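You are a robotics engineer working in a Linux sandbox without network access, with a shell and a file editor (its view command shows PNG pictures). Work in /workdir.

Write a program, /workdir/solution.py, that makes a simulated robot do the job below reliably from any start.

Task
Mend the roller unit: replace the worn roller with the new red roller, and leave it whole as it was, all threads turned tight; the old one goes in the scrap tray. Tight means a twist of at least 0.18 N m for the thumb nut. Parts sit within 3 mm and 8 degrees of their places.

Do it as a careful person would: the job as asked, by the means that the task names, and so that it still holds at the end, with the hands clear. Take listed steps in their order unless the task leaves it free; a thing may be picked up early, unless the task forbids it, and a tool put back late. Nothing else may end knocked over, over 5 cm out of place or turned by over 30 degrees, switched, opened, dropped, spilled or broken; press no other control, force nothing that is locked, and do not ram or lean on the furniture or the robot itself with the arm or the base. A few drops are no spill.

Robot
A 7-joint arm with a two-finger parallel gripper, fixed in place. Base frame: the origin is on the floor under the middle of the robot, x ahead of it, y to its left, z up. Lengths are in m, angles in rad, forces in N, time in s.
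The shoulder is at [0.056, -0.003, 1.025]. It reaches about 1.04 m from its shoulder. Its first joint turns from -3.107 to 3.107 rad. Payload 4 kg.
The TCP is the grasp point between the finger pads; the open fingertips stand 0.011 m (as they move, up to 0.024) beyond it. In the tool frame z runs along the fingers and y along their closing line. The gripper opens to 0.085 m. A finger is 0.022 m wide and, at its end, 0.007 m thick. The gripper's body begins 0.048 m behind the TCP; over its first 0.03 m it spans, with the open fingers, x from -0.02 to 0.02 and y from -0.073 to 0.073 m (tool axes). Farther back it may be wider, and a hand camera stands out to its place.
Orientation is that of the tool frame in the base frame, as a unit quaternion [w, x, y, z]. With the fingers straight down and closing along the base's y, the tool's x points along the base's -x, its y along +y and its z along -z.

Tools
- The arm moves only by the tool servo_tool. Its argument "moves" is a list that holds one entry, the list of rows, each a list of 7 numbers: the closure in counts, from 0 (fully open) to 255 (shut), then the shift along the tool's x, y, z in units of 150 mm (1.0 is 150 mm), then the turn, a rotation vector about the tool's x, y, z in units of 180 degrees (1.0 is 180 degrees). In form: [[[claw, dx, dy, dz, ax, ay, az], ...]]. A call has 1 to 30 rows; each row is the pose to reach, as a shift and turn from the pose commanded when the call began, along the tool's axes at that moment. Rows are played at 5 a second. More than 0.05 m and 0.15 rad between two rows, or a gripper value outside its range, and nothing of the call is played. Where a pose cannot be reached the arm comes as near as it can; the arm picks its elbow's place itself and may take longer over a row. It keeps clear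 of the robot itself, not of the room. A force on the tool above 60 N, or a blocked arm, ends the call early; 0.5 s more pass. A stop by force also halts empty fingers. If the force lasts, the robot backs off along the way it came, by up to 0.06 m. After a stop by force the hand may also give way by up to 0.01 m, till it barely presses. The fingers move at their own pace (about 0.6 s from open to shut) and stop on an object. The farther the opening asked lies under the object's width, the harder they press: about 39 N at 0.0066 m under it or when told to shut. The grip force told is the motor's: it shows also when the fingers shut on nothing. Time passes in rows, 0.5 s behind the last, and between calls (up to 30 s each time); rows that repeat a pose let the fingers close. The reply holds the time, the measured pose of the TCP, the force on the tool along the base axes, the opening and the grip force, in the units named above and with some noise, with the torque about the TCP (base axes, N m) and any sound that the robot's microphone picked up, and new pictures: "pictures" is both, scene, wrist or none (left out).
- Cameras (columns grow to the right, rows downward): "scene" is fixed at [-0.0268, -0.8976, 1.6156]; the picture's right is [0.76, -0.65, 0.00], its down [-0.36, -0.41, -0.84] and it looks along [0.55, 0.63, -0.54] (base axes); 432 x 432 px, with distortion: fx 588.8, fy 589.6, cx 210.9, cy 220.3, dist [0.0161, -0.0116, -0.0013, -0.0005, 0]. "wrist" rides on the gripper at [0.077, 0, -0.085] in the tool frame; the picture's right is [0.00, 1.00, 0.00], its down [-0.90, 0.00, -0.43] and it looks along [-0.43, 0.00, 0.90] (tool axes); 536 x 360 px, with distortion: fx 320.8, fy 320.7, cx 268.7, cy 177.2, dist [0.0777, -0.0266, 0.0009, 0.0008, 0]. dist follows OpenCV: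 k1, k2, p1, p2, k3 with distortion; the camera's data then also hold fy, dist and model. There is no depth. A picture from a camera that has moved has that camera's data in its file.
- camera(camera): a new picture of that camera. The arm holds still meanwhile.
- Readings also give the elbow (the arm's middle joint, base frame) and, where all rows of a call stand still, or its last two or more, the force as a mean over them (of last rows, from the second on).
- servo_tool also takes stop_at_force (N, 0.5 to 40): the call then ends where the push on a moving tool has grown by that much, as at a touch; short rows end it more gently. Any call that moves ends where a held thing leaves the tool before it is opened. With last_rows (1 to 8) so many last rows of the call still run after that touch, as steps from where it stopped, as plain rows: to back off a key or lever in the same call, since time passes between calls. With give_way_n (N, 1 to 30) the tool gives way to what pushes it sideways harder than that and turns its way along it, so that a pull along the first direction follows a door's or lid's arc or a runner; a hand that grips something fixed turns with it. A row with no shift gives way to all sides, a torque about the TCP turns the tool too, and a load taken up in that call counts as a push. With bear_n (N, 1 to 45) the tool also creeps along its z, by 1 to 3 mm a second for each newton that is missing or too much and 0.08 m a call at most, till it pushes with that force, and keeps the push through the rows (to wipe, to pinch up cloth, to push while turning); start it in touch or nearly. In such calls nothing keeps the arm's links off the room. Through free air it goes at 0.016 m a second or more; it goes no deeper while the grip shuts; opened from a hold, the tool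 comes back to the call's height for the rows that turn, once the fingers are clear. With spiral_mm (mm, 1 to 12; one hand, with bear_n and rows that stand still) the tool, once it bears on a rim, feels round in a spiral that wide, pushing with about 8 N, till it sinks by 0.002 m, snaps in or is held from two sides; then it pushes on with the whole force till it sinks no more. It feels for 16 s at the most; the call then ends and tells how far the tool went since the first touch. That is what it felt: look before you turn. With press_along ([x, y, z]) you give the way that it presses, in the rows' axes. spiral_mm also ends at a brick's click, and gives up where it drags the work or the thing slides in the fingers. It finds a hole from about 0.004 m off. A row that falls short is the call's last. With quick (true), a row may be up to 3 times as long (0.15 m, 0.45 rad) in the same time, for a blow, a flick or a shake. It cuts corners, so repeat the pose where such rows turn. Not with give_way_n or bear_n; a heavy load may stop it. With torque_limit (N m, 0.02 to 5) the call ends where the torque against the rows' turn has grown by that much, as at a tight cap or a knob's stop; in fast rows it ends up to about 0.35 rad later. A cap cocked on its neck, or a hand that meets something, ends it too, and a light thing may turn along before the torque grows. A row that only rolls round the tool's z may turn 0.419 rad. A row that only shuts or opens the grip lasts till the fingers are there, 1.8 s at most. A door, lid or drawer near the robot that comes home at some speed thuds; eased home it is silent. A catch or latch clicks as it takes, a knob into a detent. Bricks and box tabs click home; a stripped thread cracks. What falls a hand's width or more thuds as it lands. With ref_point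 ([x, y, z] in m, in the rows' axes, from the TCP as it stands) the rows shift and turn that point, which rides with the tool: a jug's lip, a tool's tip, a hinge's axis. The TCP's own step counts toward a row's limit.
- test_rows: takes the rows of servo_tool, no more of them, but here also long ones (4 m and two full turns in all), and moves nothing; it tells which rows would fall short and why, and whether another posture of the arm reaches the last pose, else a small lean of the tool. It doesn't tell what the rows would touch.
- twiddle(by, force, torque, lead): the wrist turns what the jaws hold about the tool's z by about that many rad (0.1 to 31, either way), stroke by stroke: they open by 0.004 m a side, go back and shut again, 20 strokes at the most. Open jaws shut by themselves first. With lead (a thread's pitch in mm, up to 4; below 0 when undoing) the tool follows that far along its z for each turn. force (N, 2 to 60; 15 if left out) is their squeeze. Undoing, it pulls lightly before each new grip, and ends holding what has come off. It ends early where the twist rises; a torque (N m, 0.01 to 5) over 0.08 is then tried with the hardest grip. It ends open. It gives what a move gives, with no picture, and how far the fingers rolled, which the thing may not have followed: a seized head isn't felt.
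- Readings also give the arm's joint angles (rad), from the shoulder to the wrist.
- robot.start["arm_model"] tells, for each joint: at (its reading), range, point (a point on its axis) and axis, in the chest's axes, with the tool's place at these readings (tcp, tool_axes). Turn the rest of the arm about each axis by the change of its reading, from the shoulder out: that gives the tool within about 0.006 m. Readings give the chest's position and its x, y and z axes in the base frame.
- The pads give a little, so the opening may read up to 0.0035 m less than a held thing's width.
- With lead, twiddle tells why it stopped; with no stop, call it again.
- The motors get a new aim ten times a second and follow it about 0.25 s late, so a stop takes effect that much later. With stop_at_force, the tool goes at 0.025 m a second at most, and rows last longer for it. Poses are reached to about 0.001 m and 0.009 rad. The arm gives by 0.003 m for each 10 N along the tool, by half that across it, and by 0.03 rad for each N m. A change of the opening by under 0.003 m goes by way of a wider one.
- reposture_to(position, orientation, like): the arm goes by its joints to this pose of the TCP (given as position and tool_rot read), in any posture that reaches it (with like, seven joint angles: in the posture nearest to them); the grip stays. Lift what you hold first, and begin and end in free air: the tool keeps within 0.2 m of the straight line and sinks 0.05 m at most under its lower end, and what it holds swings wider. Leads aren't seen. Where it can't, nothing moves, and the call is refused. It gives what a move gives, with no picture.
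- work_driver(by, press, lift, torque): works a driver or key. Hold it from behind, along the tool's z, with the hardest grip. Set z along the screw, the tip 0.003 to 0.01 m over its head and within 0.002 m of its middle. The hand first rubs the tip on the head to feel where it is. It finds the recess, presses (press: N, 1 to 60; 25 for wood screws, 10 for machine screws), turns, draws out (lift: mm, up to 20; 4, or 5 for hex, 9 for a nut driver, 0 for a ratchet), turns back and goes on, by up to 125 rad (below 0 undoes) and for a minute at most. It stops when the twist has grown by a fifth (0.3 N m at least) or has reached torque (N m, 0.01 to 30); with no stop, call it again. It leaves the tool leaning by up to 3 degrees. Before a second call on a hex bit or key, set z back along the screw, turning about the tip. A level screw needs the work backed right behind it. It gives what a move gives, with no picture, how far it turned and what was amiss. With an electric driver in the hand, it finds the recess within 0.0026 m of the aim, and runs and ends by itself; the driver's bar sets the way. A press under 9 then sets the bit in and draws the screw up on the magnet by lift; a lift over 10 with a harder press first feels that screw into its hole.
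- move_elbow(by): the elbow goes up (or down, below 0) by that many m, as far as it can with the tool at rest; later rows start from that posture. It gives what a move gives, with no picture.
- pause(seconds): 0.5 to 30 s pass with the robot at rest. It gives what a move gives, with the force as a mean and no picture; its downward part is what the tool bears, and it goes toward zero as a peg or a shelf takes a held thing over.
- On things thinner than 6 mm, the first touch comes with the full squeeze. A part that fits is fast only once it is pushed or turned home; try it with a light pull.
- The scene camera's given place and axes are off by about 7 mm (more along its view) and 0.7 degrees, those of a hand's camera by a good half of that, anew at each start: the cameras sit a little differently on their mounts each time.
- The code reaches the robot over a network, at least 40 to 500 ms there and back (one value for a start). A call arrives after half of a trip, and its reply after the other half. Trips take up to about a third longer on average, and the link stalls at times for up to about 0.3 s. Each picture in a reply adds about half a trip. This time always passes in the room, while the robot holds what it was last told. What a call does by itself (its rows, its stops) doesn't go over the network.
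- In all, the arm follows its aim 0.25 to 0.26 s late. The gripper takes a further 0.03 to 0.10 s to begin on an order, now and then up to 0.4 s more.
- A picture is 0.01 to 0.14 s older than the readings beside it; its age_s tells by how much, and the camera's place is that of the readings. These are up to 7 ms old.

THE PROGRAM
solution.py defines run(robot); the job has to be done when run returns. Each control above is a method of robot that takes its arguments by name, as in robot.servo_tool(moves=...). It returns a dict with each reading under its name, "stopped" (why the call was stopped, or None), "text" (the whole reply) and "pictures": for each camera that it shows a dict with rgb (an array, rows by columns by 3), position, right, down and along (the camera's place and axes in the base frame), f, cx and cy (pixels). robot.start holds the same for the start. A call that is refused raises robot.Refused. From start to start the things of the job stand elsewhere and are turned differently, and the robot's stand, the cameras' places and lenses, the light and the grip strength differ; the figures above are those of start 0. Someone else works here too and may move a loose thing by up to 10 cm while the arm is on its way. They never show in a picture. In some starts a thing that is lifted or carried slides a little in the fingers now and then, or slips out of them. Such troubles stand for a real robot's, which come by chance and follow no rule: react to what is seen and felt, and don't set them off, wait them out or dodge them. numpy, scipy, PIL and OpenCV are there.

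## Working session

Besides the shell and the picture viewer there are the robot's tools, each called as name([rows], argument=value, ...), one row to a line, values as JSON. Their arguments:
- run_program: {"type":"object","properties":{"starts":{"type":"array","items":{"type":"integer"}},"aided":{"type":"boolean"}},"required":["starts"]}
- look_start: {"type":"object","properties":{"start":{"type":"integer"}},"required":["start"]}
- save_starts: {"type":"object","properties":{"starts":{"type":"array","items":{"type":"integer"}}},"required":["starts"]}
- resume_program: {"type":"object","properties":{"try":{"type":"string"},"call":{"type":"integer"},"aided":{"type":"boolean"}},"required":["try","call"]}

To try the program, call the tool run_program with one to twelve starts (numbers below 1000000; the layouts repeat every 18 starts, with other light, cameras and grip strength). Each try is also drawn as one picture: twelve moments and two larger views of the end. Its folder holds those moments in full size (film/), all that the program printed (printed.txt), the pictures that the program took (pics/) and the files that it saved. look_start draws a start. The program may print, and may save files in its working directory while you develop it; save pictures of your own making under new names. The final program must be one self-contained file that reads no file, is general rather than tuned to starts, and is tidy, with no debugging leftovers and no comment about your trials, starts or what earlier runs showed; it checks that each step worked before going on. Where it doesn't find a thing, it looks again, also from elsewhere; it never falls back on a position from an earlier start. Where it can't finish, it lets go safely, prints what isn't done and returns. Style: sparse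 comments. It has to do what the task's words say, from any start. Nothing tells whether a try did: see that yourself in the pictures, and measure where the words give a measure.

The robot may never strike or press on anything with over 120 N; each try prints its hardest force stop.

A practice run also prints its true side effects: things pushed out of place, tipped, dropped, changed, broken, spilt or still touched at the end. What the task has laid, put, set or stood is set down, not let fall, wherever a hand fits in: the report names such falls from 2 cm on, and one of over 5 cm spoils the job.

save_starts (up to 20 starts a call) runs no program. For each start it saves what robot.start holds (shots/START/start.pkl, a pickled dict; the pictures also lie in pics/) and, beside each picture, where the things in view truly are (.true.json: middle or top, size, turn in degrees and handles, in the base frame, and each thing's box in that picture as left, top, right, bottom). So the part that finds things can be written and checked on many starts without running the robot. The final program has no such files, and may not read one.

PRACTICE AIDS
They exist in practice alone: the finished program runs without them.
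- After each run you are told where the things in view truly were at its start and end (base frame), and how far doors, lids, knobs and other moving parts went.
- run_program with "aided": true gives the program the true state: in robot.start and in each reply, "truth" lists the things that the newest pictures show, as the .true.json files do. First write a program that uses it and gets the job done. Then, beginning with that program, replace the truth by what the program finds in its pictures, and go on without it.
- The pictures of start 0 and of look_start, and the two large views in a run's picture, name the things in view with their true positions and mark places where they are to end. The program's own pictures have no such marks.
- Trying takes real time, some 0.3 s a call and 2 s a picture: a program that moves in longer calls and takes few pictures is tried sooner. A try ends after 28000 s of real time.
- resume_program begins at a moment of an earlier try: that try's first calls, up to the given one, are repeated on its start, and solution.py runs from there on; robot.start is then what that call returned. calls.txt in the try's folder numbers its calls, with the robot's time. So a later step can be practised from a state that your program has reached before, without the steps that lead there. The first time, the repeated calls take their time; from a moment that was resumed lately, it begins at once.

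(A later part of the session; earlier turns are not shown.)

```bash
cd /workdir; cat dev/src/5_job.py
```

```text
# ---------------------------------------------------------------- the job

BENCH_HEIGHT = 0.74     # a first guess; the bench is then felt
ATTEMPTS = 12
FOUND = 0.45            # evidence for a loose part
SEATED = 0.3            # evidence for a part on its studs, which hide some of it
TIGHT = 0.3             # N m; the task asks for 0.18 at least
PITCHES = (np.radians(-35), np.radians(55))


class Job:
    def __init__(self, robot):
        self.arm = Arm(robot)
        self.bench = Bench(BENCH_HEIGHT)
        self.nuts = [replace(NUT, name=f"{side} thumb nut", station=x, berth=(1.6 * x, 0.185))
                     for side, x in zip(("left", "right"), STUDS)]
        self.sleeves = [replace(SLEEVE, name=f"{side} spacer sleeve", station=x, berth=(1.55 * x, 0.125))
                        for side, x in zip(("left", "right"), STUDS)]
        self.guard = replace(GUARD, berth=(0.0, 0.21))
        self.plate = replace(PLATE, berth=(0.0, 0.13))
        self.collar = replace(COLLAR, berth=(-0.14, 0.075))
        self.worn = replace(ROLLER, name="worn roller", colour="brown", berth=(0.0, 0.13))
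        self.new = replace(ROLLER, berth=(0.0, 0.13))
        self.tray = replace(TRAY)
        self.bench.parts = [*self.nuts, *self.sleeves, self.guard, self.plate, self.collar,
                            self.worn, self.new, self.tray]
        self.carried, self.grip = None, None
        self.failed_grasps = []

    def steps(self):
        def strip(part):
            return f"take off the {part.name}", lambda: self.transfer(part, self.is_aside, self.park)

        def refit(part):
            return f"fit the {part.name}", lambda: self.transfer(part, self.is_seated, self.insert)

        def tighten(nut):
            return f"tighten the {nut.name}", lambda: self.tighten(nut)

        def discard():
            self.transfer(self.worn, self.is_in_tray, self.scrap)

        return [("find the unit, the tray and the red roller", self.survey),
                *map(strip, [*self.nuts, self.guard, *self.sleeves, self.plate]),
                ("tell which roller is worn", self.find_worn), strip(self.collar),
                ("put the worn roller in the scrap tray", discard),
                *map(refit, [self.new, self.collar, self.plate, *self.sleeves[::-1], self.guard, *self.nuts[::-1]]),
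                *map(tighten, self.nuts),
                ("check the finished unit", self.inspect), ("check the scrap tray", discard)]

    # ------------------------------------------------------------ getting about

    @property
    def held(self):
        return self.carried if self.arm.holding else None

    def hand_and_load(self):
        points = hand_points(max(self.arm.gap, self.arm.opening))
        return np.vstack([points, self.held.points(self.grip)]) if self.held else points

    def travel(self, goal):
        """Go to the goal, or as low over it as is safe, clearing everything on the way."""
        arm, bench = self.arm, self.bench
        start, end = arm.now, arm.state(goal)
        count = int(max(1, norm(end[:2] - start[:2]) / 0.02, norm(end[3:] - start[3:]) / 0.11)) + 2
        states, body = np.linspace(start, end, count), self.hand_and_load()
        points = np.array([arm.leaned(arm.pose_of(state)).out(body) for state in states])
        room = np.minimum(bench.headroom(points, 0.018, bench.obstacles(self.held)) - 0.008,
                          points[..., 2].min(1) - bench.level - 0.058)
        heights = states[:, 2] + np.maximum(-room, 0)
        lowest = heights[-1]
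        heights = np.max([heights, np.r_[heights[1:], 0], np.r_[0, heights[:-1]]], axis=0)
        states[:, 2] = np.minimum(np.maximum.accumulate(heights), np.maximum.accumulate(heights[::-1])[::-1])
        if arm.follow([*states, np.r_[end[:2], lowest, end[3:]]], 0.022 if self.held else 0.03):
            arm.rise(0.02)
            raise Mishap("the hand met something on its way")

    def view_from(self, position, yaw):
        self.travel(Pose(position, tool_axes(yaw)))
        return self.arm.look()

    def view_of_unit(self, x, y, z, turned=0.0):
        return self.view_from(self.bench.unit.out([x, y, z]), self.bench.unit.heading + turned)

    def lower(self, goal, slack):
        """Sink towards the goal, slowly for the last of the slack. True if something is touched."""
        if self.arm.pose.p[2] > goal.p[2] + slack + 0.004 and self.arm.feel(goal.shifted(UP * slack), 4, 0.004):
            return True
        return self.arm.feel(goal, 3, 0.0015)

    # ------------------------------------------------------------ the survey

    def survey(self):
        arm, bench = self.arm, self.bench
        arm.fingers(WIDEST)
        arm.unfold((0.52, 0.0, bench.level + 0.38))
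        views = []
        for x, yaw in ((0.55, PI / 2), (0.66, 1.5 * PI)):
            for y in np.linspace(0.3, -0.42, 5) * np.sin(yaw):
                arm.follow([arm.state(Pose(vec(x, y, bench.level + 0.38), tool_axes(yaw)))], 0.035)
                views.append(arm.look())
            if self.find_unit(views) and self.find_loose(self.tray, views):
                break
        else:
            raise Trouble("the roller unit or the scrap tray is not to be seen")
        self.find_loose(self.new, views)
        bench.chart(views)
        self.feel_bench()
        views += self.calibrate(views)
        for part in (self.tray, self.new):
            self.find_loose(part, views)
        bench.chart(views)
        if not self.new.pose:
            self.new.pose, self.new.lost = bench.unit, True
            self.locate(self.new)

    def on_bare_bench(self, view, part, pose):
        """Tells a thing on the bench from its picture on the leaflet."""
        return view.share("bench", pose.out(part.contour(0.02))) > 0.4

    def find_unit(self, views):
        bench, found = self.bench, []
        footprint = replace(GUARD, size=(0.129, 0.04, 0))
        for view in views:
            below = vec(*view.cam.p[:2], bench.level + GUARD.seat)
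            for _, pose in sightings(view, self.guard, below + lattice(0.4, 0.004), 0.004)[:3]:
                rough = Pose(pose.p - UP * GUARD.seat, spin(pose.heading % PI))
                score, unit = view.align(unit_outline, rough, lattice(0.012, 0.001), np.linspace(-0.03, 0.03, 5))
                if score > 0.4 and self.on_bare_bench(view, footprint, unit):
                    found.append((score * view.sees(unit.out(footprint.contour(0))).mean(), unit))
        if found:
            self.place_unit(max(found, key=lambda item: item[0])[1])
        return bool(found)

    def place_unit(self, unit):
        bench = self.bench
        bench.unit = unit
        bench.fixed = [Box(unit, *corners) for corners in FRAME + [block(0.012, 0.012, 0.085, x) for x in SHAFTS]]
        for part in (*self.nuts, *self.sleeves, self.guard, self.plate):
            part.pose = bench.seat(part)

    def find_loose(self, part, views):
        step, found = 0.008, []
        for view in views:
            places = self.bench.places(part, view.cam.p, 0.45, step)
            places = places[places[:, 2] < self.bench.level + 0.001]
            for score, pose in sightings(view, part, places, step, self.bench.obstacles(part))[:3]:
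                if score > FOUND and self.on_bare_bench(view, part, pose):
                    found.append((score * view.sees(pose.out(part.contour(0))).mean(), pose))
        if found:
            part.pose = max(found, key=lambda item: item[0])[1]
        return bool(found)

    def feel_bench(self):
        arm, bench = self.arm, self.bench
        axes = tool_axes(bench.unit.heading)
        probe = Pose(UP * fingertip(0), axes)
        goal = probe.shifted(self.free_spot(self.sleeves[0], np.eye(3), [Grasp(probe, 0.0, 0.03)]))
        arm.fingers(SHUT)
        self.travel(goal)
        if not self.lower(goal.shifted(-UP * 0.015), 0.025):
            raise Trouble("the bench is not where it seemed to be")
        arm.stay(8, bear_n=3)
        bench.level = arm.pose.p[2] - fingertip(0)
        arm.rise(0.06)
        arm.fingers(WIDEST)

    def calibrate(self, earlier):
        """Views from all round give the unit's place and the error of the camera's mount."""
        bench = self.bench
        unit = Pose(vec(*bench.unit.p[:2], bench.level), bench.unit.R)
        views = [self.view_of_unit(*place) for place in ((-0.05, 0, 0.2), (0.088, 0, 0.165), (0, 0.02, 0.19, PI / 2),
                                                         (-0.088, 0, 0.165, PI), (0.05, 0, 0.2, PI))]
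        mount = np.zeros(6)
        for _ in range(2):
            seen = [view.align(unit_outline, unit, lattice(0.016, 0.0006), np.linspace(-0.03, 0.03, 7))[1]
                    for view in views]
            slopes = np.vstack([np.c_[np.eye(2), -view.cam.R[:2]] for view in views] + [0.1 * np.eye(5)[2:]])
            shifts = np.concatenate([(pose.p - unit.p)[:2] for pose in seen] + [np.zeros(3)])
            solved = np.linalg.lstsq(slopes, shifts, rcond=None)[0]
            mount[:3] += solved[2:]
            unit = Pose(unit.p + vec(*solved[:2], 0), spin(np.median([pose.heading for pose in seen])))
            unit = fit(views, unit_outline, unit, (0.01, 0.01, 0.0003, 1e-6, 1e-6, 0.03),
                       reaches=(6, 4, 2.5, 1.5, 1.5), mount=mount)
            if min(view.support(unit_outline, unit) for view in views) > 0.7:
                break
        else:
            raise Trouble("the views of the unit do not agree")
        self.arm.eye *= Pose(mount[:3], turn(mount[3:]))
        for view in earlier:
            view.correct(mount)
        bench.level = unit.p[2]
        self.place_unit(unit)
        return views

    def find_worn(self):
        bench = self.bench
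        self.arm.fingers(WIDEST)
        for place in ((0.02, 0, 0.17), (-0.02, 0, 0.17, PI), (0, 0.02, 0.17, PI / 2)):
            view = self.view_of_unit(*place)
            rim = circle(0.0135, self.worn.seat + self.worn.size[2])[:, :3]
            brown = [view.share("brown", bench.unit.out(rim + vec(x, 0, 0))) for x in SHAFTS]
            if max(brown) > 0.5 and max(brown) - sorted(brown)[1] > 0.25:
                break
        else:
            raise Trouble("no roller looks worn")
        station = SHAFTS[int(np.argmax(brown))]
        del bench.fixed[len(FRAME) + SHAFTS.index(station)]
        self.worn.station = self.new.station = self.collar.station = station
        self.worn.pose, self.collar.pose = bench.seat(self.worn), bench.seat(self.collar)

    # ------------------------------------------------------------ finding a part

    def over_seat(self, part, within=0.003):
        seat = self.bench.seat(part)
        return part.upright and norm((part.pose.p - seat.p)[:2]) < within and part.pose.p[2] > seat.p[2] - 0.004

    def is_seated(self, part):
        return self.over_seat(part) and part.pose.p[2] < self.bench.seat(part).p[2] + 0.0015

    def is_aside(self, part):
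        away = Box(self.bench.unit, *BASE).plan_distance(part.points(part.pose)).min()
        return part.upright and away > 0.02 and part.pose.p[2] < self.bench.level + 0.002

    def is_in_tray(self, part):
        return (np.abs(self.tray.pose.into(part.pose.out(UP * part.middle))) < vec(0.06, 0.045, 0.035)).all()

    def locate(self, part):
        """Bring the part's pose up to date; the open hand ends above it."""
        if self.over_seat(part, 0.03) and self.see_on_studs(part):
            return
        if not part.lost and not self.over_seat(part) and self.see_loose(part, part.pose):
            return
        part.lost, near, step = True, part.pose.p, 0.008 if part.round else 0.004
        for view in self.lookouts(near):
            places = self.bench.places(part, self.arm.pose.p, 0.3, step)
            for score, pose in sightings(view, part, places, step, self.bench.obstacles(part))[:2]:
                if score > 0.8 * FOUND and self.see_loose(part, pose):
                    return
        raise Trouble(f"the {part.name} is not to be found")

    def lookouts(self, near):
        """Views of a place from three sides, then of the bench further and further from it."""
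        bench = self.bench
        self.arm.fingers(WIDEST)
        spots = vec(*near[:2], bench.level + 0.2) + lattice(0.8, 0.15)
        spots = spots[(bench.bare_around(spots) > 0) | (norm((spots - near)[:, :2]) < 0.01)]
        for k, spot in enumerate(spots):
            for turned in (0, PI, PI / 2) if k == 0 else (PI * (k % 2),):
                goal = self.arm.leaned(Pose(spot, tool_axes(bench.unit.heading + turned)))
                if self.arm.reaches(goal):
                    self.travel(goal)
                    yield self.arm.look()

    def see_on_studs(self, part):
        """Look whether the part sits on its studs, at its seat or anywhere above it."""
        seat = self.bench.seat(part)
        rises = np.outer(np.arange(0, self.stud_top(part) - part.seat + 0.002, 0.0005), UP)
        self.arm.fingers(part.width + 0.014)
        for turned in (0, PI):
            self.travel(Grasp.of(part, seat, seat.heading + turned).pose.shifted(UP * 0.035))
            view = self.arm.look()
            rough = [view.align(part.outline, seat.shifted(shift), rises) for shift in lattice(0.0008, 0.0007)]
            pose = max(rough, key=lambda item: item[0] - 3 * (item[1].p[2] - seat.p[2]))[1]
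            pose = fit([view], part.outline, Pose(vec(*seat.p[:2], pose.p[2]), seat.R),
                       (0.0002, 0.0002, 0.002, 1e-5, 1e-5, 0.003))
            if evidence(view, part, pose) > SEATED:
                # Play on the studs looks like a small change of height.
                part.pose, part.lost = pose if part.is_nut or pose.p[2] > seat.p[2] + 0.0035 else seat, False
                return True
        return False

    def stud_top(self, part):
        return SHAFT_TOP if part.round and part.station in SHAFTS else STUD_TOP

    def see_loose(self, part, guess):
        """Look closely at the place where a loose part is thought to be."""
        bench, obstacles = self.bench, self.bench.obstacles(part)
        for _ in range(3):
            grasp = self.choose_grasp(part, guess)
            if grasp is None:
                return False
            self.arm.fingers(max(grasp.opening, 0.04))
            self.travel(grasp.pose.shifted(UP * 0.03))
            view = self.arm.look()
            pose = view.align(part.outline, guess, lattice(0.005, 0.0006), blockers=obstacles)[1]
            pose = fit([view], part.outline, pose, SLIDING, blockers=obstacles)
            found = [(evidence(view, part, pose, obstacles), pose)]
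            if found[0][0] < 0.65 or part.lost:
                step = 0.008 if part.round else 0.004
                found += sightings(view, part, bench.places(part, guess.p, 0.025, step), step, obstacles)
            score, pose = max(found, key=lambda item: item[0])
            if score < FOUND:
                return False
            if not part.round:
                pose = Pose(pose.p, spin(part.pose.heading + wrap(pose.heading - part.pose.heading, PI)))
< truncated lines 297-359 >
...rt):
        if not self.over_seat(part):
            grasp = self.choose_grasp(part, part.pose)
            if grasp is None:
                raise Trouble(f"the {part.name} is out of reach")
            if part is self.plate and grasp.room < 0:
                self.draw_clear(part)
                raise Mishap("it lay too close to the unit to be gripped")
            self.close_on(grasp)
            self.take_hold(part, grasp.pose)
            return self.lift(0.02)
        if part.is_nut:
            self.unscrew(part)
        else:
            grasp = Grasp.of(part, part.pose, self.bench.unit.heading)
            self.close_on(grasp)
            self.take_hold(part, grasp.pose)
        self.lift(self.bench.level + self.stud_top(part) + 0.008 - (self.arm.pose * self.grip).p[2])

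    def draw_clear(self, plate):
        """Slide the plate away from the unit by its outer lip."""
        arm, away = self.arm, plate.pose.R[:, 1]
        away = away * np.sign(away @ (plate.pose.p - self.bench.unit.p))
        tips = plate.pose.p + 0.012 * away + UP * fingertip(0)
        hook = Pose(tips, tool_axes(np.arctan2(-away[1], -away[0])))
        arm.fingers(SHUT)
        self.travel(hook)
        self.lower(hook, 0.02)
        arm.feel(arm.pose.shifted(UP * 0.002 + away * 0.045), 15, 0.004)
        arm.rise(0.03)
        plate.pose = plate.pose.shifted(away * max(0.0, away @ (arm.pose.p - tips) - 0.003))

    def lift(self, height):
        start = self.arm.pose
        for force in (8, 12, 16):
            if not self.arm.feel(start.shifted(UP * height), force, 0.004):
                return
        self.arm.feel(start, 5)
        self.arm.fingers(self.arm.gap + 0.012)
        raise Mishap("it does not lift off")

    # ------------------------------------------------------------ setting down

    def free_spot(self, part, axes, grasps, shunned=()):
        """The spot nearest the part's berth with room for it and for these grasps of it."""
        bench, obstacles = self.bench, self.bench.obstacles(part)
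        # The parts that are fitted again must leave the hand room as well.
        obstacles.append(Box(bench.unit, *block(0.104, 0.03, 0.126)))
        body = part.points(Pose(np.zeros(3), axes))
        body[:, 2] += 0.001 - body[:, 2].min()
        hand = np.vstack([grasp.points() for grasp in grasps])
        spots = bench.unit.out([*part.berth, 0]) + lattice(0.45, 0.0125)
        for spot in spots[bench.bare_around(spots) > 0.04]:
            if (all(self.arm.reaches(grasp.pose.shifted(spot + UP * 0.07)) for grasp in grasps)
                    and all(norm(spot - other) > 0.06 for other in shunned)
                    and Box(bench.unit, *BASE).plan_distance(body + spot).min() > 0.028
                    and bench.headroom(body + spot, 0.02, obstacles) > 0
                    and bench.headroom(hand + spot, 0.012, obstacles) > -0.001):
                return spot
        raise Trouble(f"there is no room for the {part.name}")

    def set_down(self, part, goal, level, slack=0.018):
        """Lower the held part at the goal till it rests, and let go. False if something is in the way."""
        arm = self.arm
        self.travel(goal)
        goal = goal.shifted(UP * (level - goal.out(self.hand_and_load())[:, 2].min()))
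        touched = self.lower(goal.shifted(-UP * 0.008), 0.018)
        if not touched or arm.pose.p[2] > goal.p[2] + slack:
            arm.rise(0.03)
            return False
        part.pose = arm.pose * self.grip
        part.pose.R = min((spin(part.pose.heading) @ turn([k * PI / 2, 0, 0]) for k in range(4)),
                          key=lambda axes: norm(rotvec_of(axes.T @ part.pose.R)))
        part.pose.p[2] += level - part.underside(part.pose)
        arm.fingers(arm.gap + 0.012)
        arm.rise(0.025)
        return True

    def park(self, part):
        """Set the held part down in its berth, lined up with the unit."""
        bench = self.bench
        heading = bench.unit.heading + (PI / 2 if part.lying else 0)
        level = spin(-part.pose.heading) @ part.pose.R
        berth = bench.unit.out([*part.berth, 0])
        for axes in (spin(heading) @ level, spin(heading + PI) @ level):
            rest = Pose(-axes[:, 2] * part.middle, axes)
            rest.p[2] -= part.underside(rest)
            hand = rest * self.grip.inverse()
            if abs(wrap(yaw_of(hand.R) - self.arm.middle_yaw(berth))) < 2.3:
                break
        grasps = [Grasp(hand, self.arm.gap, self.arm.gap + 0.014)]
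        grasps += [Grasp.of(part, rest, bench.unit.heading, pitch) for pitch in ((0.0,) if part.upright else PITCHES)]
        shunned = []
        for slack in (0.012, 0.018, 0.04):
            shunned.append(self.free_spot(part, axes, grasps, shunned))
            if self.set_down(part, hand.shifted(shunned[-1]), bench.level, slack):
                return
        raise Trouble(f"the {part.name} cannot be set down")

    def stand_up(self, part):
        """Turn a fallen part by a quarter: grip it with the hand leaning one way, set it down leaning the other."""
        bench = self.bench
        yaw = bench.unit.heading
        if part.lying:
            yaw += wrap(part.pose.heading + PI / 2 - yaw, PI)
        pitches = PITCHES if (turn(spin(yaw)[:, 1] * PI / 2) @ part.pose.R)[2, 2] > -0.5 else PITCHES[::-1]
        first, second = grasps = [Grasp.of(part, part.pose, yaw, pitch) for pitch in pitches]
        if (abs(yaw - bench.unit.heading) > 0.5 or part.underside(part.pose) > bench.level + 0.002
                or any(map(first.is_like, self.failed_grasps))
                or not all(self.arm.reaches(grasp.pose.shifted(UP * 0.06)) for grasp in grasps)
                or min(bench.headroom(grasp.points(), 0.006, bench.obstacles(part)) for grasp in grasps) < 0):
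            self.pick(part)
            return self.park(part)
        self.close_on(first)
        self.take_hold(part, first.pose)
        self.lift(0.02)
        if not self.set_down(part, second.pose, bench.level):
            raise Mishap("there is no room to stand it up")

    def scrap(self, part):
        bench, tray = self.bench, self.tray
        for view in self.tray_views():
            places = bench.places(tray, tray.pose.p, 0.15, 0.008)
            found = sightings(view, tray, places, 0.008, bench.obstacles(tray)[:len(bench.fixed)])
            if found and found[0][0] > FOUND and view.sees(found[0][1].out(tray.contour(0))).mean() > 0.7:
                tray.pose = found[0][1]
                break
        else:
            raise Trouble("the scrap tray is not to be found")
        # The fingers open along the tray's length.
        yaws = [tray.pose.heading + side * PI / 2 for side in (-1, 1)]
        yaw = min(yaws, key=lambda yaw: abs(wrap(yaw - self.arm.middle_yaw(tray.pose.p))))
        goal = self.arm.leaned(Pose(tray.pose.p + UP * 0.12, tool_axes(yaw))).shifted(-UP * 0.06)
        if not self.set_down(part, goal, bench.level + TRAY_FLOOR):
            raise Mishap("it does not go into the tray")

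    def tray_views(self):
        heading = self.bench.unit.heading
        for x, y, turned in ((0, 0, 0), (-0.08, 0, 0), (0.08, 0, 0), (0, 0, PI), (0, 0.08, PI / 2)):
            yield self.view_from(self.tray.pose.p + self.bench.unit.R @ vec(x, y, 0.19), heading + turned)

    # ------------------------------------------------------------ fitting

    def gauge(self, part):
        """Look how the part sits in the fingers. True if it has not slid."""
        arm = self.arm
        view, expected = arm.look(), arm.pose * self.grip
        tilt = 0.03 if part.size[0] > 0.015 else 0.002
        middle = Pose(UP * part.middle, np.eye(3))
        pose = view.align(part.outline, expected, np.outer(np.linspace(-0.008, 0.008, 65), arm.pose.R[:, 0]))[1]
        pose = fit([view], part.outline, pose, (0.002, 0.0003, 0.0001, 0.002, tilt, 0.004), axes=arm.pose.R)
        slid = norm((pose * middle).p - (expected * middle).p)
        if evidence(view, part, pose) < SEATED or slid > 0.0015 or norm(rotvec_of(expected.R.T @ pose.R)) > 0.04:
            return False
        self.grip = arm.pose.inverse() * pose
        return True

    def insert(self, part):
        arm, bench = self.arm, self.bench
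        if self.grip.R[2, 2] > -0.998 or arm.gap > part.width + 0.004:
            # A grip that would not do at the unit is changed by way of the bench.
            return self.park(part)
        seat = bench.seat(part)
        if part.is_nut:
            seat.R = spin(arm.middle_yaw(seat.p) + SWING)
        top = bench.level + self.stud_top(part)
        self.travel(seat * self.grip.inverse())
        if not self.gauge(part):
            raise Mishap("it has slid in the fingers")
        goal = seat * self.grip.inverse()
        arm.settle(goal.shifted(UP * (top + 0.004 - seat.p[2])))
        rest = THREAD_LENGTH if part.is_nut else 0.0
        for force in (5, 8, 11, 14):
            if force > 5 and (arm.pose * self.grip).p[2] > top - 0.003:
                arm.stay(2, bear_n=8, spiral_mm=force / 3)
            arm.feel(goal.shifted(UP * (rest - 0.004)), force, 0.001 if part.is_nut else 0.002)
            if arm.pose.p[2] - goal.p[2] < rest + 0.002:
                break
        else:
            self.lift(top + 0.008 - (arm.pose * self.grip).p[2])
            raise Mishap("it does not go onto its studs")
        if part.is_nut:
            self.screw_on(part)
        else:
            arm.fingers(part.width + 0.014)
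        part.pose = bench.seat(part)

    # ------------------------------------------------------------ the nuts

    def nut_comes_away(self):
        """A light pull: a nut on its thread stops the hand at once."""
        start = self.arm.pose
        self.arm.feel(start.shifted(UP * 0.009), 6, 0.001)
        return self.arm.pose.p[2] - start.p[2] > 0.006

    def nut_grasp(self, nut, side):
        seat = self.bench.seat(nut)
        pose = Pose(vec(*seat.p[:2], nut.pose.p[2]), seat.R)
        return Grasp.of(nut, pose, self.arm.middle_yaw(seat.p) + side * SWING)

    def wind_back(self, nut, side):
        """Let go of the nut, and turn the open hand to one end of the wrist's swing."""
        self.arm.holding = 0.0
        self.arm.roll(self.arm.middle_yaw(nut.pose.p) + side * SWING, nut.width + 0.012)
        self.arm.follow([self.arm.state(self.nut_grasp(nut, side).pose)])

    def unscrew(self, nut):
        arm, rise = self.arm, THREAD_PITCH * SWING / PI
        highest = self.bench.seat(nut).p[2] + THREAD_LENGTH
        self.close_on(self.nut_grasp(nut, -1))
        for _ in range(20):
            arm.roll(arm.middle_yaw(nut.pose.p) + SWING, SHUT, rise)
            if arm.gap < 0.8 * nut.width:
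                raise Mishap("the fingers lost the nut")
            nut.pose.p[2] = min(nut.pose.p[2] + rise, highest)
            self.take_hold(nut, self.nut_grasp(nut, 1).pose)
            if self.nut_comes_away():
                return
            self.wind_back(nut, -1)
        raise Trouble(f"the {nut.name} does not come off")

    def screw_on(self, nut):
        arm, sink = self.arm, THREAD_PITCH * SWING / PI
        seat, middle = self.bench.seat(nut), arm.middle_yaw(arm.pose.p)
        start = arm.pose
        for _ in range(3):
            arm.roll(middle - SWING, SHUT, bear_n=5, torque_limit=0.25)
            if not self.nut_comes_away():
                break
            arm.roll(middle + SWING, SHUT)
            arm.settle(start.shifted(UP * 0.005))
            arm.feel(start.shifted(-UP * 0.003), 5, 0.001)
        else:
            raise Mishap("it does not take to its thread")
        nut.pose = seat.shifted(UP * (THREAD_LENGTH - sink))
        for _ in range(16):
            self.wind_back(nut, 1)
            if not arm.roll(middle - SWING, nut.width - 0.003, -sink, torque_limit=0.12):
                nut.pose.p[2] = max(nut.pose.p[2] - sink, seat.p[2])
            elif nut.pose.p[2] < seat.p[2] + 0.002:
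                break
        arm.fingers(nut.width + 0.014)

    def tighten(self, nut):
        """Turn the nut till it resists with the full twist, and again from a fresh grip."""
        arm, grasp = self.arm, self.nut_grasp(nut, 0).pose
        arm.fingers(nut.width + 0.014)
        self.travel(grasp)
        if arm.feel(grasp, 6, 0.004):
            raise Trouble(f"the fingers do not go over the {nut.name}")
        firm = 0
        for _ in range(6):
            self.wind_back(nut, 0)
            arm.settle(grasp)
            stopped = arm.twiddle(by=6, force=15, torque=TIGHT, lead=1000 * THREAD_PITCH)
            firm = firm + 1 if "rose to the torque" in str(stopped) else 0
            if firm == 2:
                return
        raise Trouble(f"the {nut.name} does not get tight")

    # ------------------------------------------------------------ putting it together

    def transfer(self, part, arrived, deliver):
        """Look, then do what the part needs next, till it is seen where it belongs."""
        for _ in range(ATTEMPTS):
            try:
                if self.held:
                    self.park(part)
                self.locate(part)
                if arrived(part):
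                    return
                if part.upright or deliver == self.scrap:
                    self.pick(part)
                    deliver(part)
                else:
                    self.stand_up(part)
            except Mishap as mishap:
                print(f"{part.name}: {mishap}")
                if isinstance(mishap, Slip):
                    part.pose, part.lost = Pose((self.arm.pose * self.grip).p, spin(part.pose.heading)), True
        raise Trouble(f"the {part.name} did not get there in {ATTEMPTS} attempts")

    def inspect(self):
        self.arm.fingers(self.arm.gap + 0.004)
        self.travel(self.arm.pose.shifted(UP * 0.05))
        self.arm.fingers(WIDEST)
        for place in ((0, 0.02, 0.19, PI / 2), (0, 0, 0.2), (0, 0, 0.2, PI)):
            if self.view_of_unit(*place).support(unit_outline, self.bench.unit) > 0.6:
                return
        raise Trouble("the unit does not look as it did")

    def withdraw(self):
        """Set down whatever is held, and take the hand clear."""
        arm = self.arm
        try:
            if self.held:
                self.park(self.held)
        except (Trouble, arm.robot.Refused):
            if self.held:
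                arm.feel(Pose(vec(*arm.pose.p[:2], self.bench.level), arm.pose.R), 3, 0.003)
        arm.fingers(max(arm.opening, min(arm.gap + 0.012, WIDEST)))
        arm.rise(max(0.0, self.bench.level + 0.25 - arm.pose.p[2]))


def run(robot):
    job = Job(robot)
    steps = job.steps()
    try:
        while steps:
            steps[0][1]()
            print("done:", steps.pop(0)[0])
    except (Trouble, robot.Refused) as trouble:
        print("Stopped:", trouble)
        print("Not done:", "; ".join(name for name, _ in steps))
    job.withdraw()
```

```bash
cd /workdir; sed -n 262,335p dev/src/5_job.py; echo ------; cat dev/harness.py; cat dev/mk.sh dev/mk2.sh; cat dev/ed.py dev/lg.sh
```

```text
            view = self.arm.look()
            rough = [view.align(part.outline, seat.shifted(shift), rises) for shift in lattice(0.0008, 0.0007)]
            pose = max(rough, key=lambda item: item[0] - 3 * (item[1].p[2] - seat.p[2]))[1]
            pose = fit([view], part.outline, Pose(vec(*seat.p[:2], pose.p[2]), seat.R),
                       (0.0002, 0.0002, 0.002, 1e-5, 1e-5, 0.003))
            if evidence(view, part, pose) > SEATED:
                # Play on the studs looks like a small change of height.
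                part.pose, part.lost = pose if part.is_nut or pose.p[2] > seat.p[2] + 0.0035 else seat, False
                return True
        return False

    def stud_top(self, part):
        return SHAFT_TOP if part.round and part.station in SHAFTS else STUD_TOP

    def see_loose(self, part, guess):
        """Look closely at the place where a loose part is thought to be."""
        bench, obstacles = self.bench, self.bench.obstacles(part)
        for _ in range(3):
            grasp = self.choose_grasp(part, guess)
            if grasp is None:
                return False
            self.arm.fingers(max(grasp.opening, 0.04))
            self.travel(grasp.pose.shifted(UP * 0.03))
            view = self.arm.look()
            pose = view.align(part.outline, guess, lattice(0.005, 0.0006), blockers=obstacles)[1]
            pose = fit([view], part.outline, pose, SLIDING, blockers=obstacles)
            found = [(evidence(view, part, pose, obstacles), pose)]
            if found[0][0] < 0.65 or part.lost:
                step = 0.008 if part.round else 0.004
                found += sightings(view, part, bench.places(part, guess.p, 0.025, step), step, obstacles)
            score, pose = max(found, key=lambda item: item[0])
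            if score < FOUND:
                return False
            if not part.round:
                pose = Pose(pose.p, spin(part.pose.heading + wrap(pose.heading - part.pose.heading, PI)))
            if norm(pose.p - guess.p) < 0.008 and pose.R[:, 2] @ guess.R[:, 2] > 0.95:
                part.pose, part.lost = pose, False
                return True
            guess = pose
        return False

    # ------------------------------------------------------------ picking up

    def ways_to_grip(self, part, pose):
        """Each as drawback, yaw and width."""
        heading = self.bench.unit.heading
        if abs(pose.R[2, 2]) < 0.5:
            across, along = part.width, part.size[2]
            return [(0.2 * (k % 2 == 0) + 2 * abs(askew), pose.heading + k * PI / 2 + askew,
                     (across if k % 2 else along) + (along if k % 2 else across) * abs(np.sin(askew)))
                    for k, askew in product(range(4), (0, -0.3, 0.3))]
        if part.round:
            return [(0.05 * abs(a), heading + a, part.width) for a in np.arange(-12, 12) * PI / 12]
        ways = [(0.05 * abs(wrap(pose.heading + a - heading)), pose.heading + a, part.width) for a in (0, PI)]
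        return ways + [(1.0, pose.heading + a, 2 * HANDLE) for a in (-PI / 2, PI / 2) if part is self.guard]

    def choose_grasp(self, part, pose):
        """The plainest grasp that keeps clear of the neighbours, else the one that comes nearest to it."""
        obstacles = self.bench.obstacles(part)
        # Drawback, margin round the hand, spare opening, and how much higher than usual.
        squeezes = ((0, 0.008, 0.014, 0), (0.3, 0.003, 0.011, 0), (0.8, 0.001, 0.006, 0), (1.6, 0.001, 0.006, 0.003))
        options = product(self.ways_to_grip(part, pose), squeezes, np.arange(-5, 8) * 0.12)
        best = None
        for (_, yaw, width), (_, margin, spare, higher), pitch in sorted(
                options, key=lambda option: option[0][0] + option[1][0] + 2 * abs(option[2])):
            grasp = Grasp.of(part, pose, yaw, pitch, width, spare, higher)
            if self.arm.reaches(grasp.pose.shifted(UP * 0.06)) and not any(map(grasp.is_like, self.failed_grasps)):
                grasp.room = self.bench.headroom(grasp.points(), margin, obstacles)
                if grasp.room > 0:
                    return grasp
                if best is None or grasp.room > best.room:
                    best = grasp
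        return best

------


# ---------------------------------------------------------------- test harness
import builtins, pickle, sys, traceback
_run, _evidence = run, evidence
LOG = open("log.txt", "w", buffering=1)
CFG = dict(budget=2000)
STATE = dict(job=None, clock=0, calls=0, pics=0)
def log(*a): builtins.print(*a, file=LOG)
def print(*a):
    log("##", "%.0f" % STATE["clock"], *a)
    if not str(a[0]).startswith("done"): builtins.print("%.0f" % STATE["clock"], *[str(x)[:160] for x in a])
def evidence(view, part, pose, blockers=()):
    e = _evidence(view, part, pose, blockers)
    if e > 0.25 or sys._getframe(1).f_code.co_name != "sightings":
        log("     ev", sys._getframe(1).f_code.co_name, part.name, "%.2f" % e, np.round(pose.p, 4), "h %.3f up %.2f" % (pose.heading, pose.R[2, 2]))
    return e
class Spent(BaseException): pass
class Tap:
    def __init__(s, robot):
        s.robot, s.start, s.Refused = robot, robot.start, robot.Refused
    def __getattr__(s, name):
        def call(**kw):
            if STATE["clock"] > CFG["budget"] or STATE["calls"] > 1500: raise Spent()
            if "meddle" in CFG: CFG["meddle"](s, name, kw)
            f, who = sys._getframe(1), []
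            while f and len(who) < 7 and f.f_code.co_name not in ("run", "<lambda>"):
                who.append(f.f_code.co_name); f = f.f_back
            r = getattr(s.robot, name)(**kw)
            STATE["clock"] = r["clock"]; STATE["calls"] += 1
            w, x, y, z = r["tool_rot"]; R = Rotation.from_quat([x, y, z, w]).as_matrix()
            log(STATE["calls"], "%.1f" % r["clock"], "<".join(w_ for w_ in who if w_ not in ("play", "follow", "stay")), len(kw["moves"][0]) if "moves" in kw else name,
                {k: v for k, v in kw.items() if k not in ("moves", "like")} or "", r["position"], "yaw %.3f tilt %.3f j7 %.2f" % (yaw_of(R), np.arccos(min(1, -R[2, 2])), r["joint angles"][6]),
                "F", r["contact_force"], "M", r["moment"], "gap", r["finger_gap"], r["grasp_force"], "STOP %s" % r["stopped"] if r.get("stopped") else "",
                *[l for l in r["text"].split("\n") if l.split(":")[0] not in KNOWN])
            for P in r.get("pictures", {}).values():
                STATE["pics"] += 1; job = STATE["job"]
                n = "%03d_%s" % (STATE["pics"], [w_ for w_ in who if w_ not in ("play", "stay", "look", "view_from", "view_of_unit", "<listcomp>")][0])
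                pickle.dump(dict(P=P, p=vec(*r["position"]), R=R, gap=r["finger_gap"], eye=(job.arm.eye.p, job.arm.eye.R), truth=r.get("truth"), clock=r["clock"],
                                 unit=job.bench.unit and (job.bench.unit.p, job.bench.unit.R), held=job.held and (job.held.name, job.grip.p, job.grip.R),
                                 parts={q.name: (q.pose.p, q.pose.R, q.lost, q.station) for q in job.bench.parts if q.pose}), open(n + ".pkl", "wb"))
                log("   PIC", n, "; ".join("%s %s y%s t%s" % (t["name"], t.get("centre", t.get("top")), t.get("yaw"), t.get("tilt")) for t in r.get("truth") or [] if "knurled" not in t["name"] and "guide" not in t["name"]))
            return r
        return call
KNOWN = {"clock", "position", "tool_rot", "contact_force", "moment", "finger_gap", "grasp_force", "joint angles", "elbow", "chest position", "chest axes", "stopped", ""}
_init = Job.__init__
def _hook(self, robot): STATE["job"] = self; _init(self, robot)
Job.__init__ = _hook
def run(robot):
    try: _run(Tap(robot))
    except Spent: builtins.print("BUDGET SPENT")
    except Exception: traceback.print_exc(file=LOG); builtins.print(traceback.format_exc()[-700:])
    builtins.print("clock %(clock).0f calls %(calls)d pics %(pics)d" % STATE)
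#!/bin/bash
# mk.sh "seedsA" "seedsB" options
cd /workdir; export OMP_NUM_THREADS=1; a=$1; b=$2; shift; shift
(timeout 560 python3 dev/mock.py $a "$@" | grep -v ^done > /tmp/m1.txt) & (timeout 560 python3 dev/mock.py $b "$@" | grep -v ^done > /tmp/m2.txt); wait; cat /tmp/m1.txt /tmp/m2.txt | cut -c1-170
#!/bin/bash
cd /workdir; export OMP_NUM_THREADS=1; a=$1; n=$2; shift; shift
(timeout 560 python3 dev/mock2.py $a $((a+n)) "$@" > /tmp/m1.txt 2>&1) & (timeout 560 python3 dev/mock2.py $((a+n)) $((a+2*n)) "$@" > /tmp/m2.txt 2>&1); wait; cat /tmp/m1.txt /tmp/m2.txt | cut -c1-230
def sub(p, *pairs):
    s=open('/workdir/dev/src/'+p).read()
    for a,b in zip(pairs[::2],pairs[1::2]):
        assert s.count(a)==1,(p,a,s.count(a))
        s=s.replace(a,b)
    open('/workdir/dev/src/'+p,'w').write(s)
def swap(p, first, last, new):
    """replace from the line starting with first up to (not including) the line starting with last"""
    s=open('/workdir/dev/src/'+p).read()
    assert s.count(first)==1,(first,s.count(first)); i=s.index(first); j=s.index(last,i+1)
    open('/workdir/dev/src/'+p,'w').write(s[:i]+new+s[j:])
#!/bin/bash
# lg.sh run from to : log lines between two clock values, shortened
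awk -v a=$2 -v b=$3 '/^[0-9]+ [0-9.]+ /{t=$2} t>=a && t<=b' /workdir/runs/$1/log.txt | sed 's/joints allow a turn.*//; s/mean force: [^]]*]//; s/stopped in row \([0-9]*\): the force.*/force r\1/; s/<transfer//; s/stop_at_force/saf/; s/ M \[[^,]*,[^,]*,/ Mz[/; s/ j7 [-0-9.]*//' | sed "s/{'pictures': 'wrist'}//" | cut -c1-${4:-210}
```

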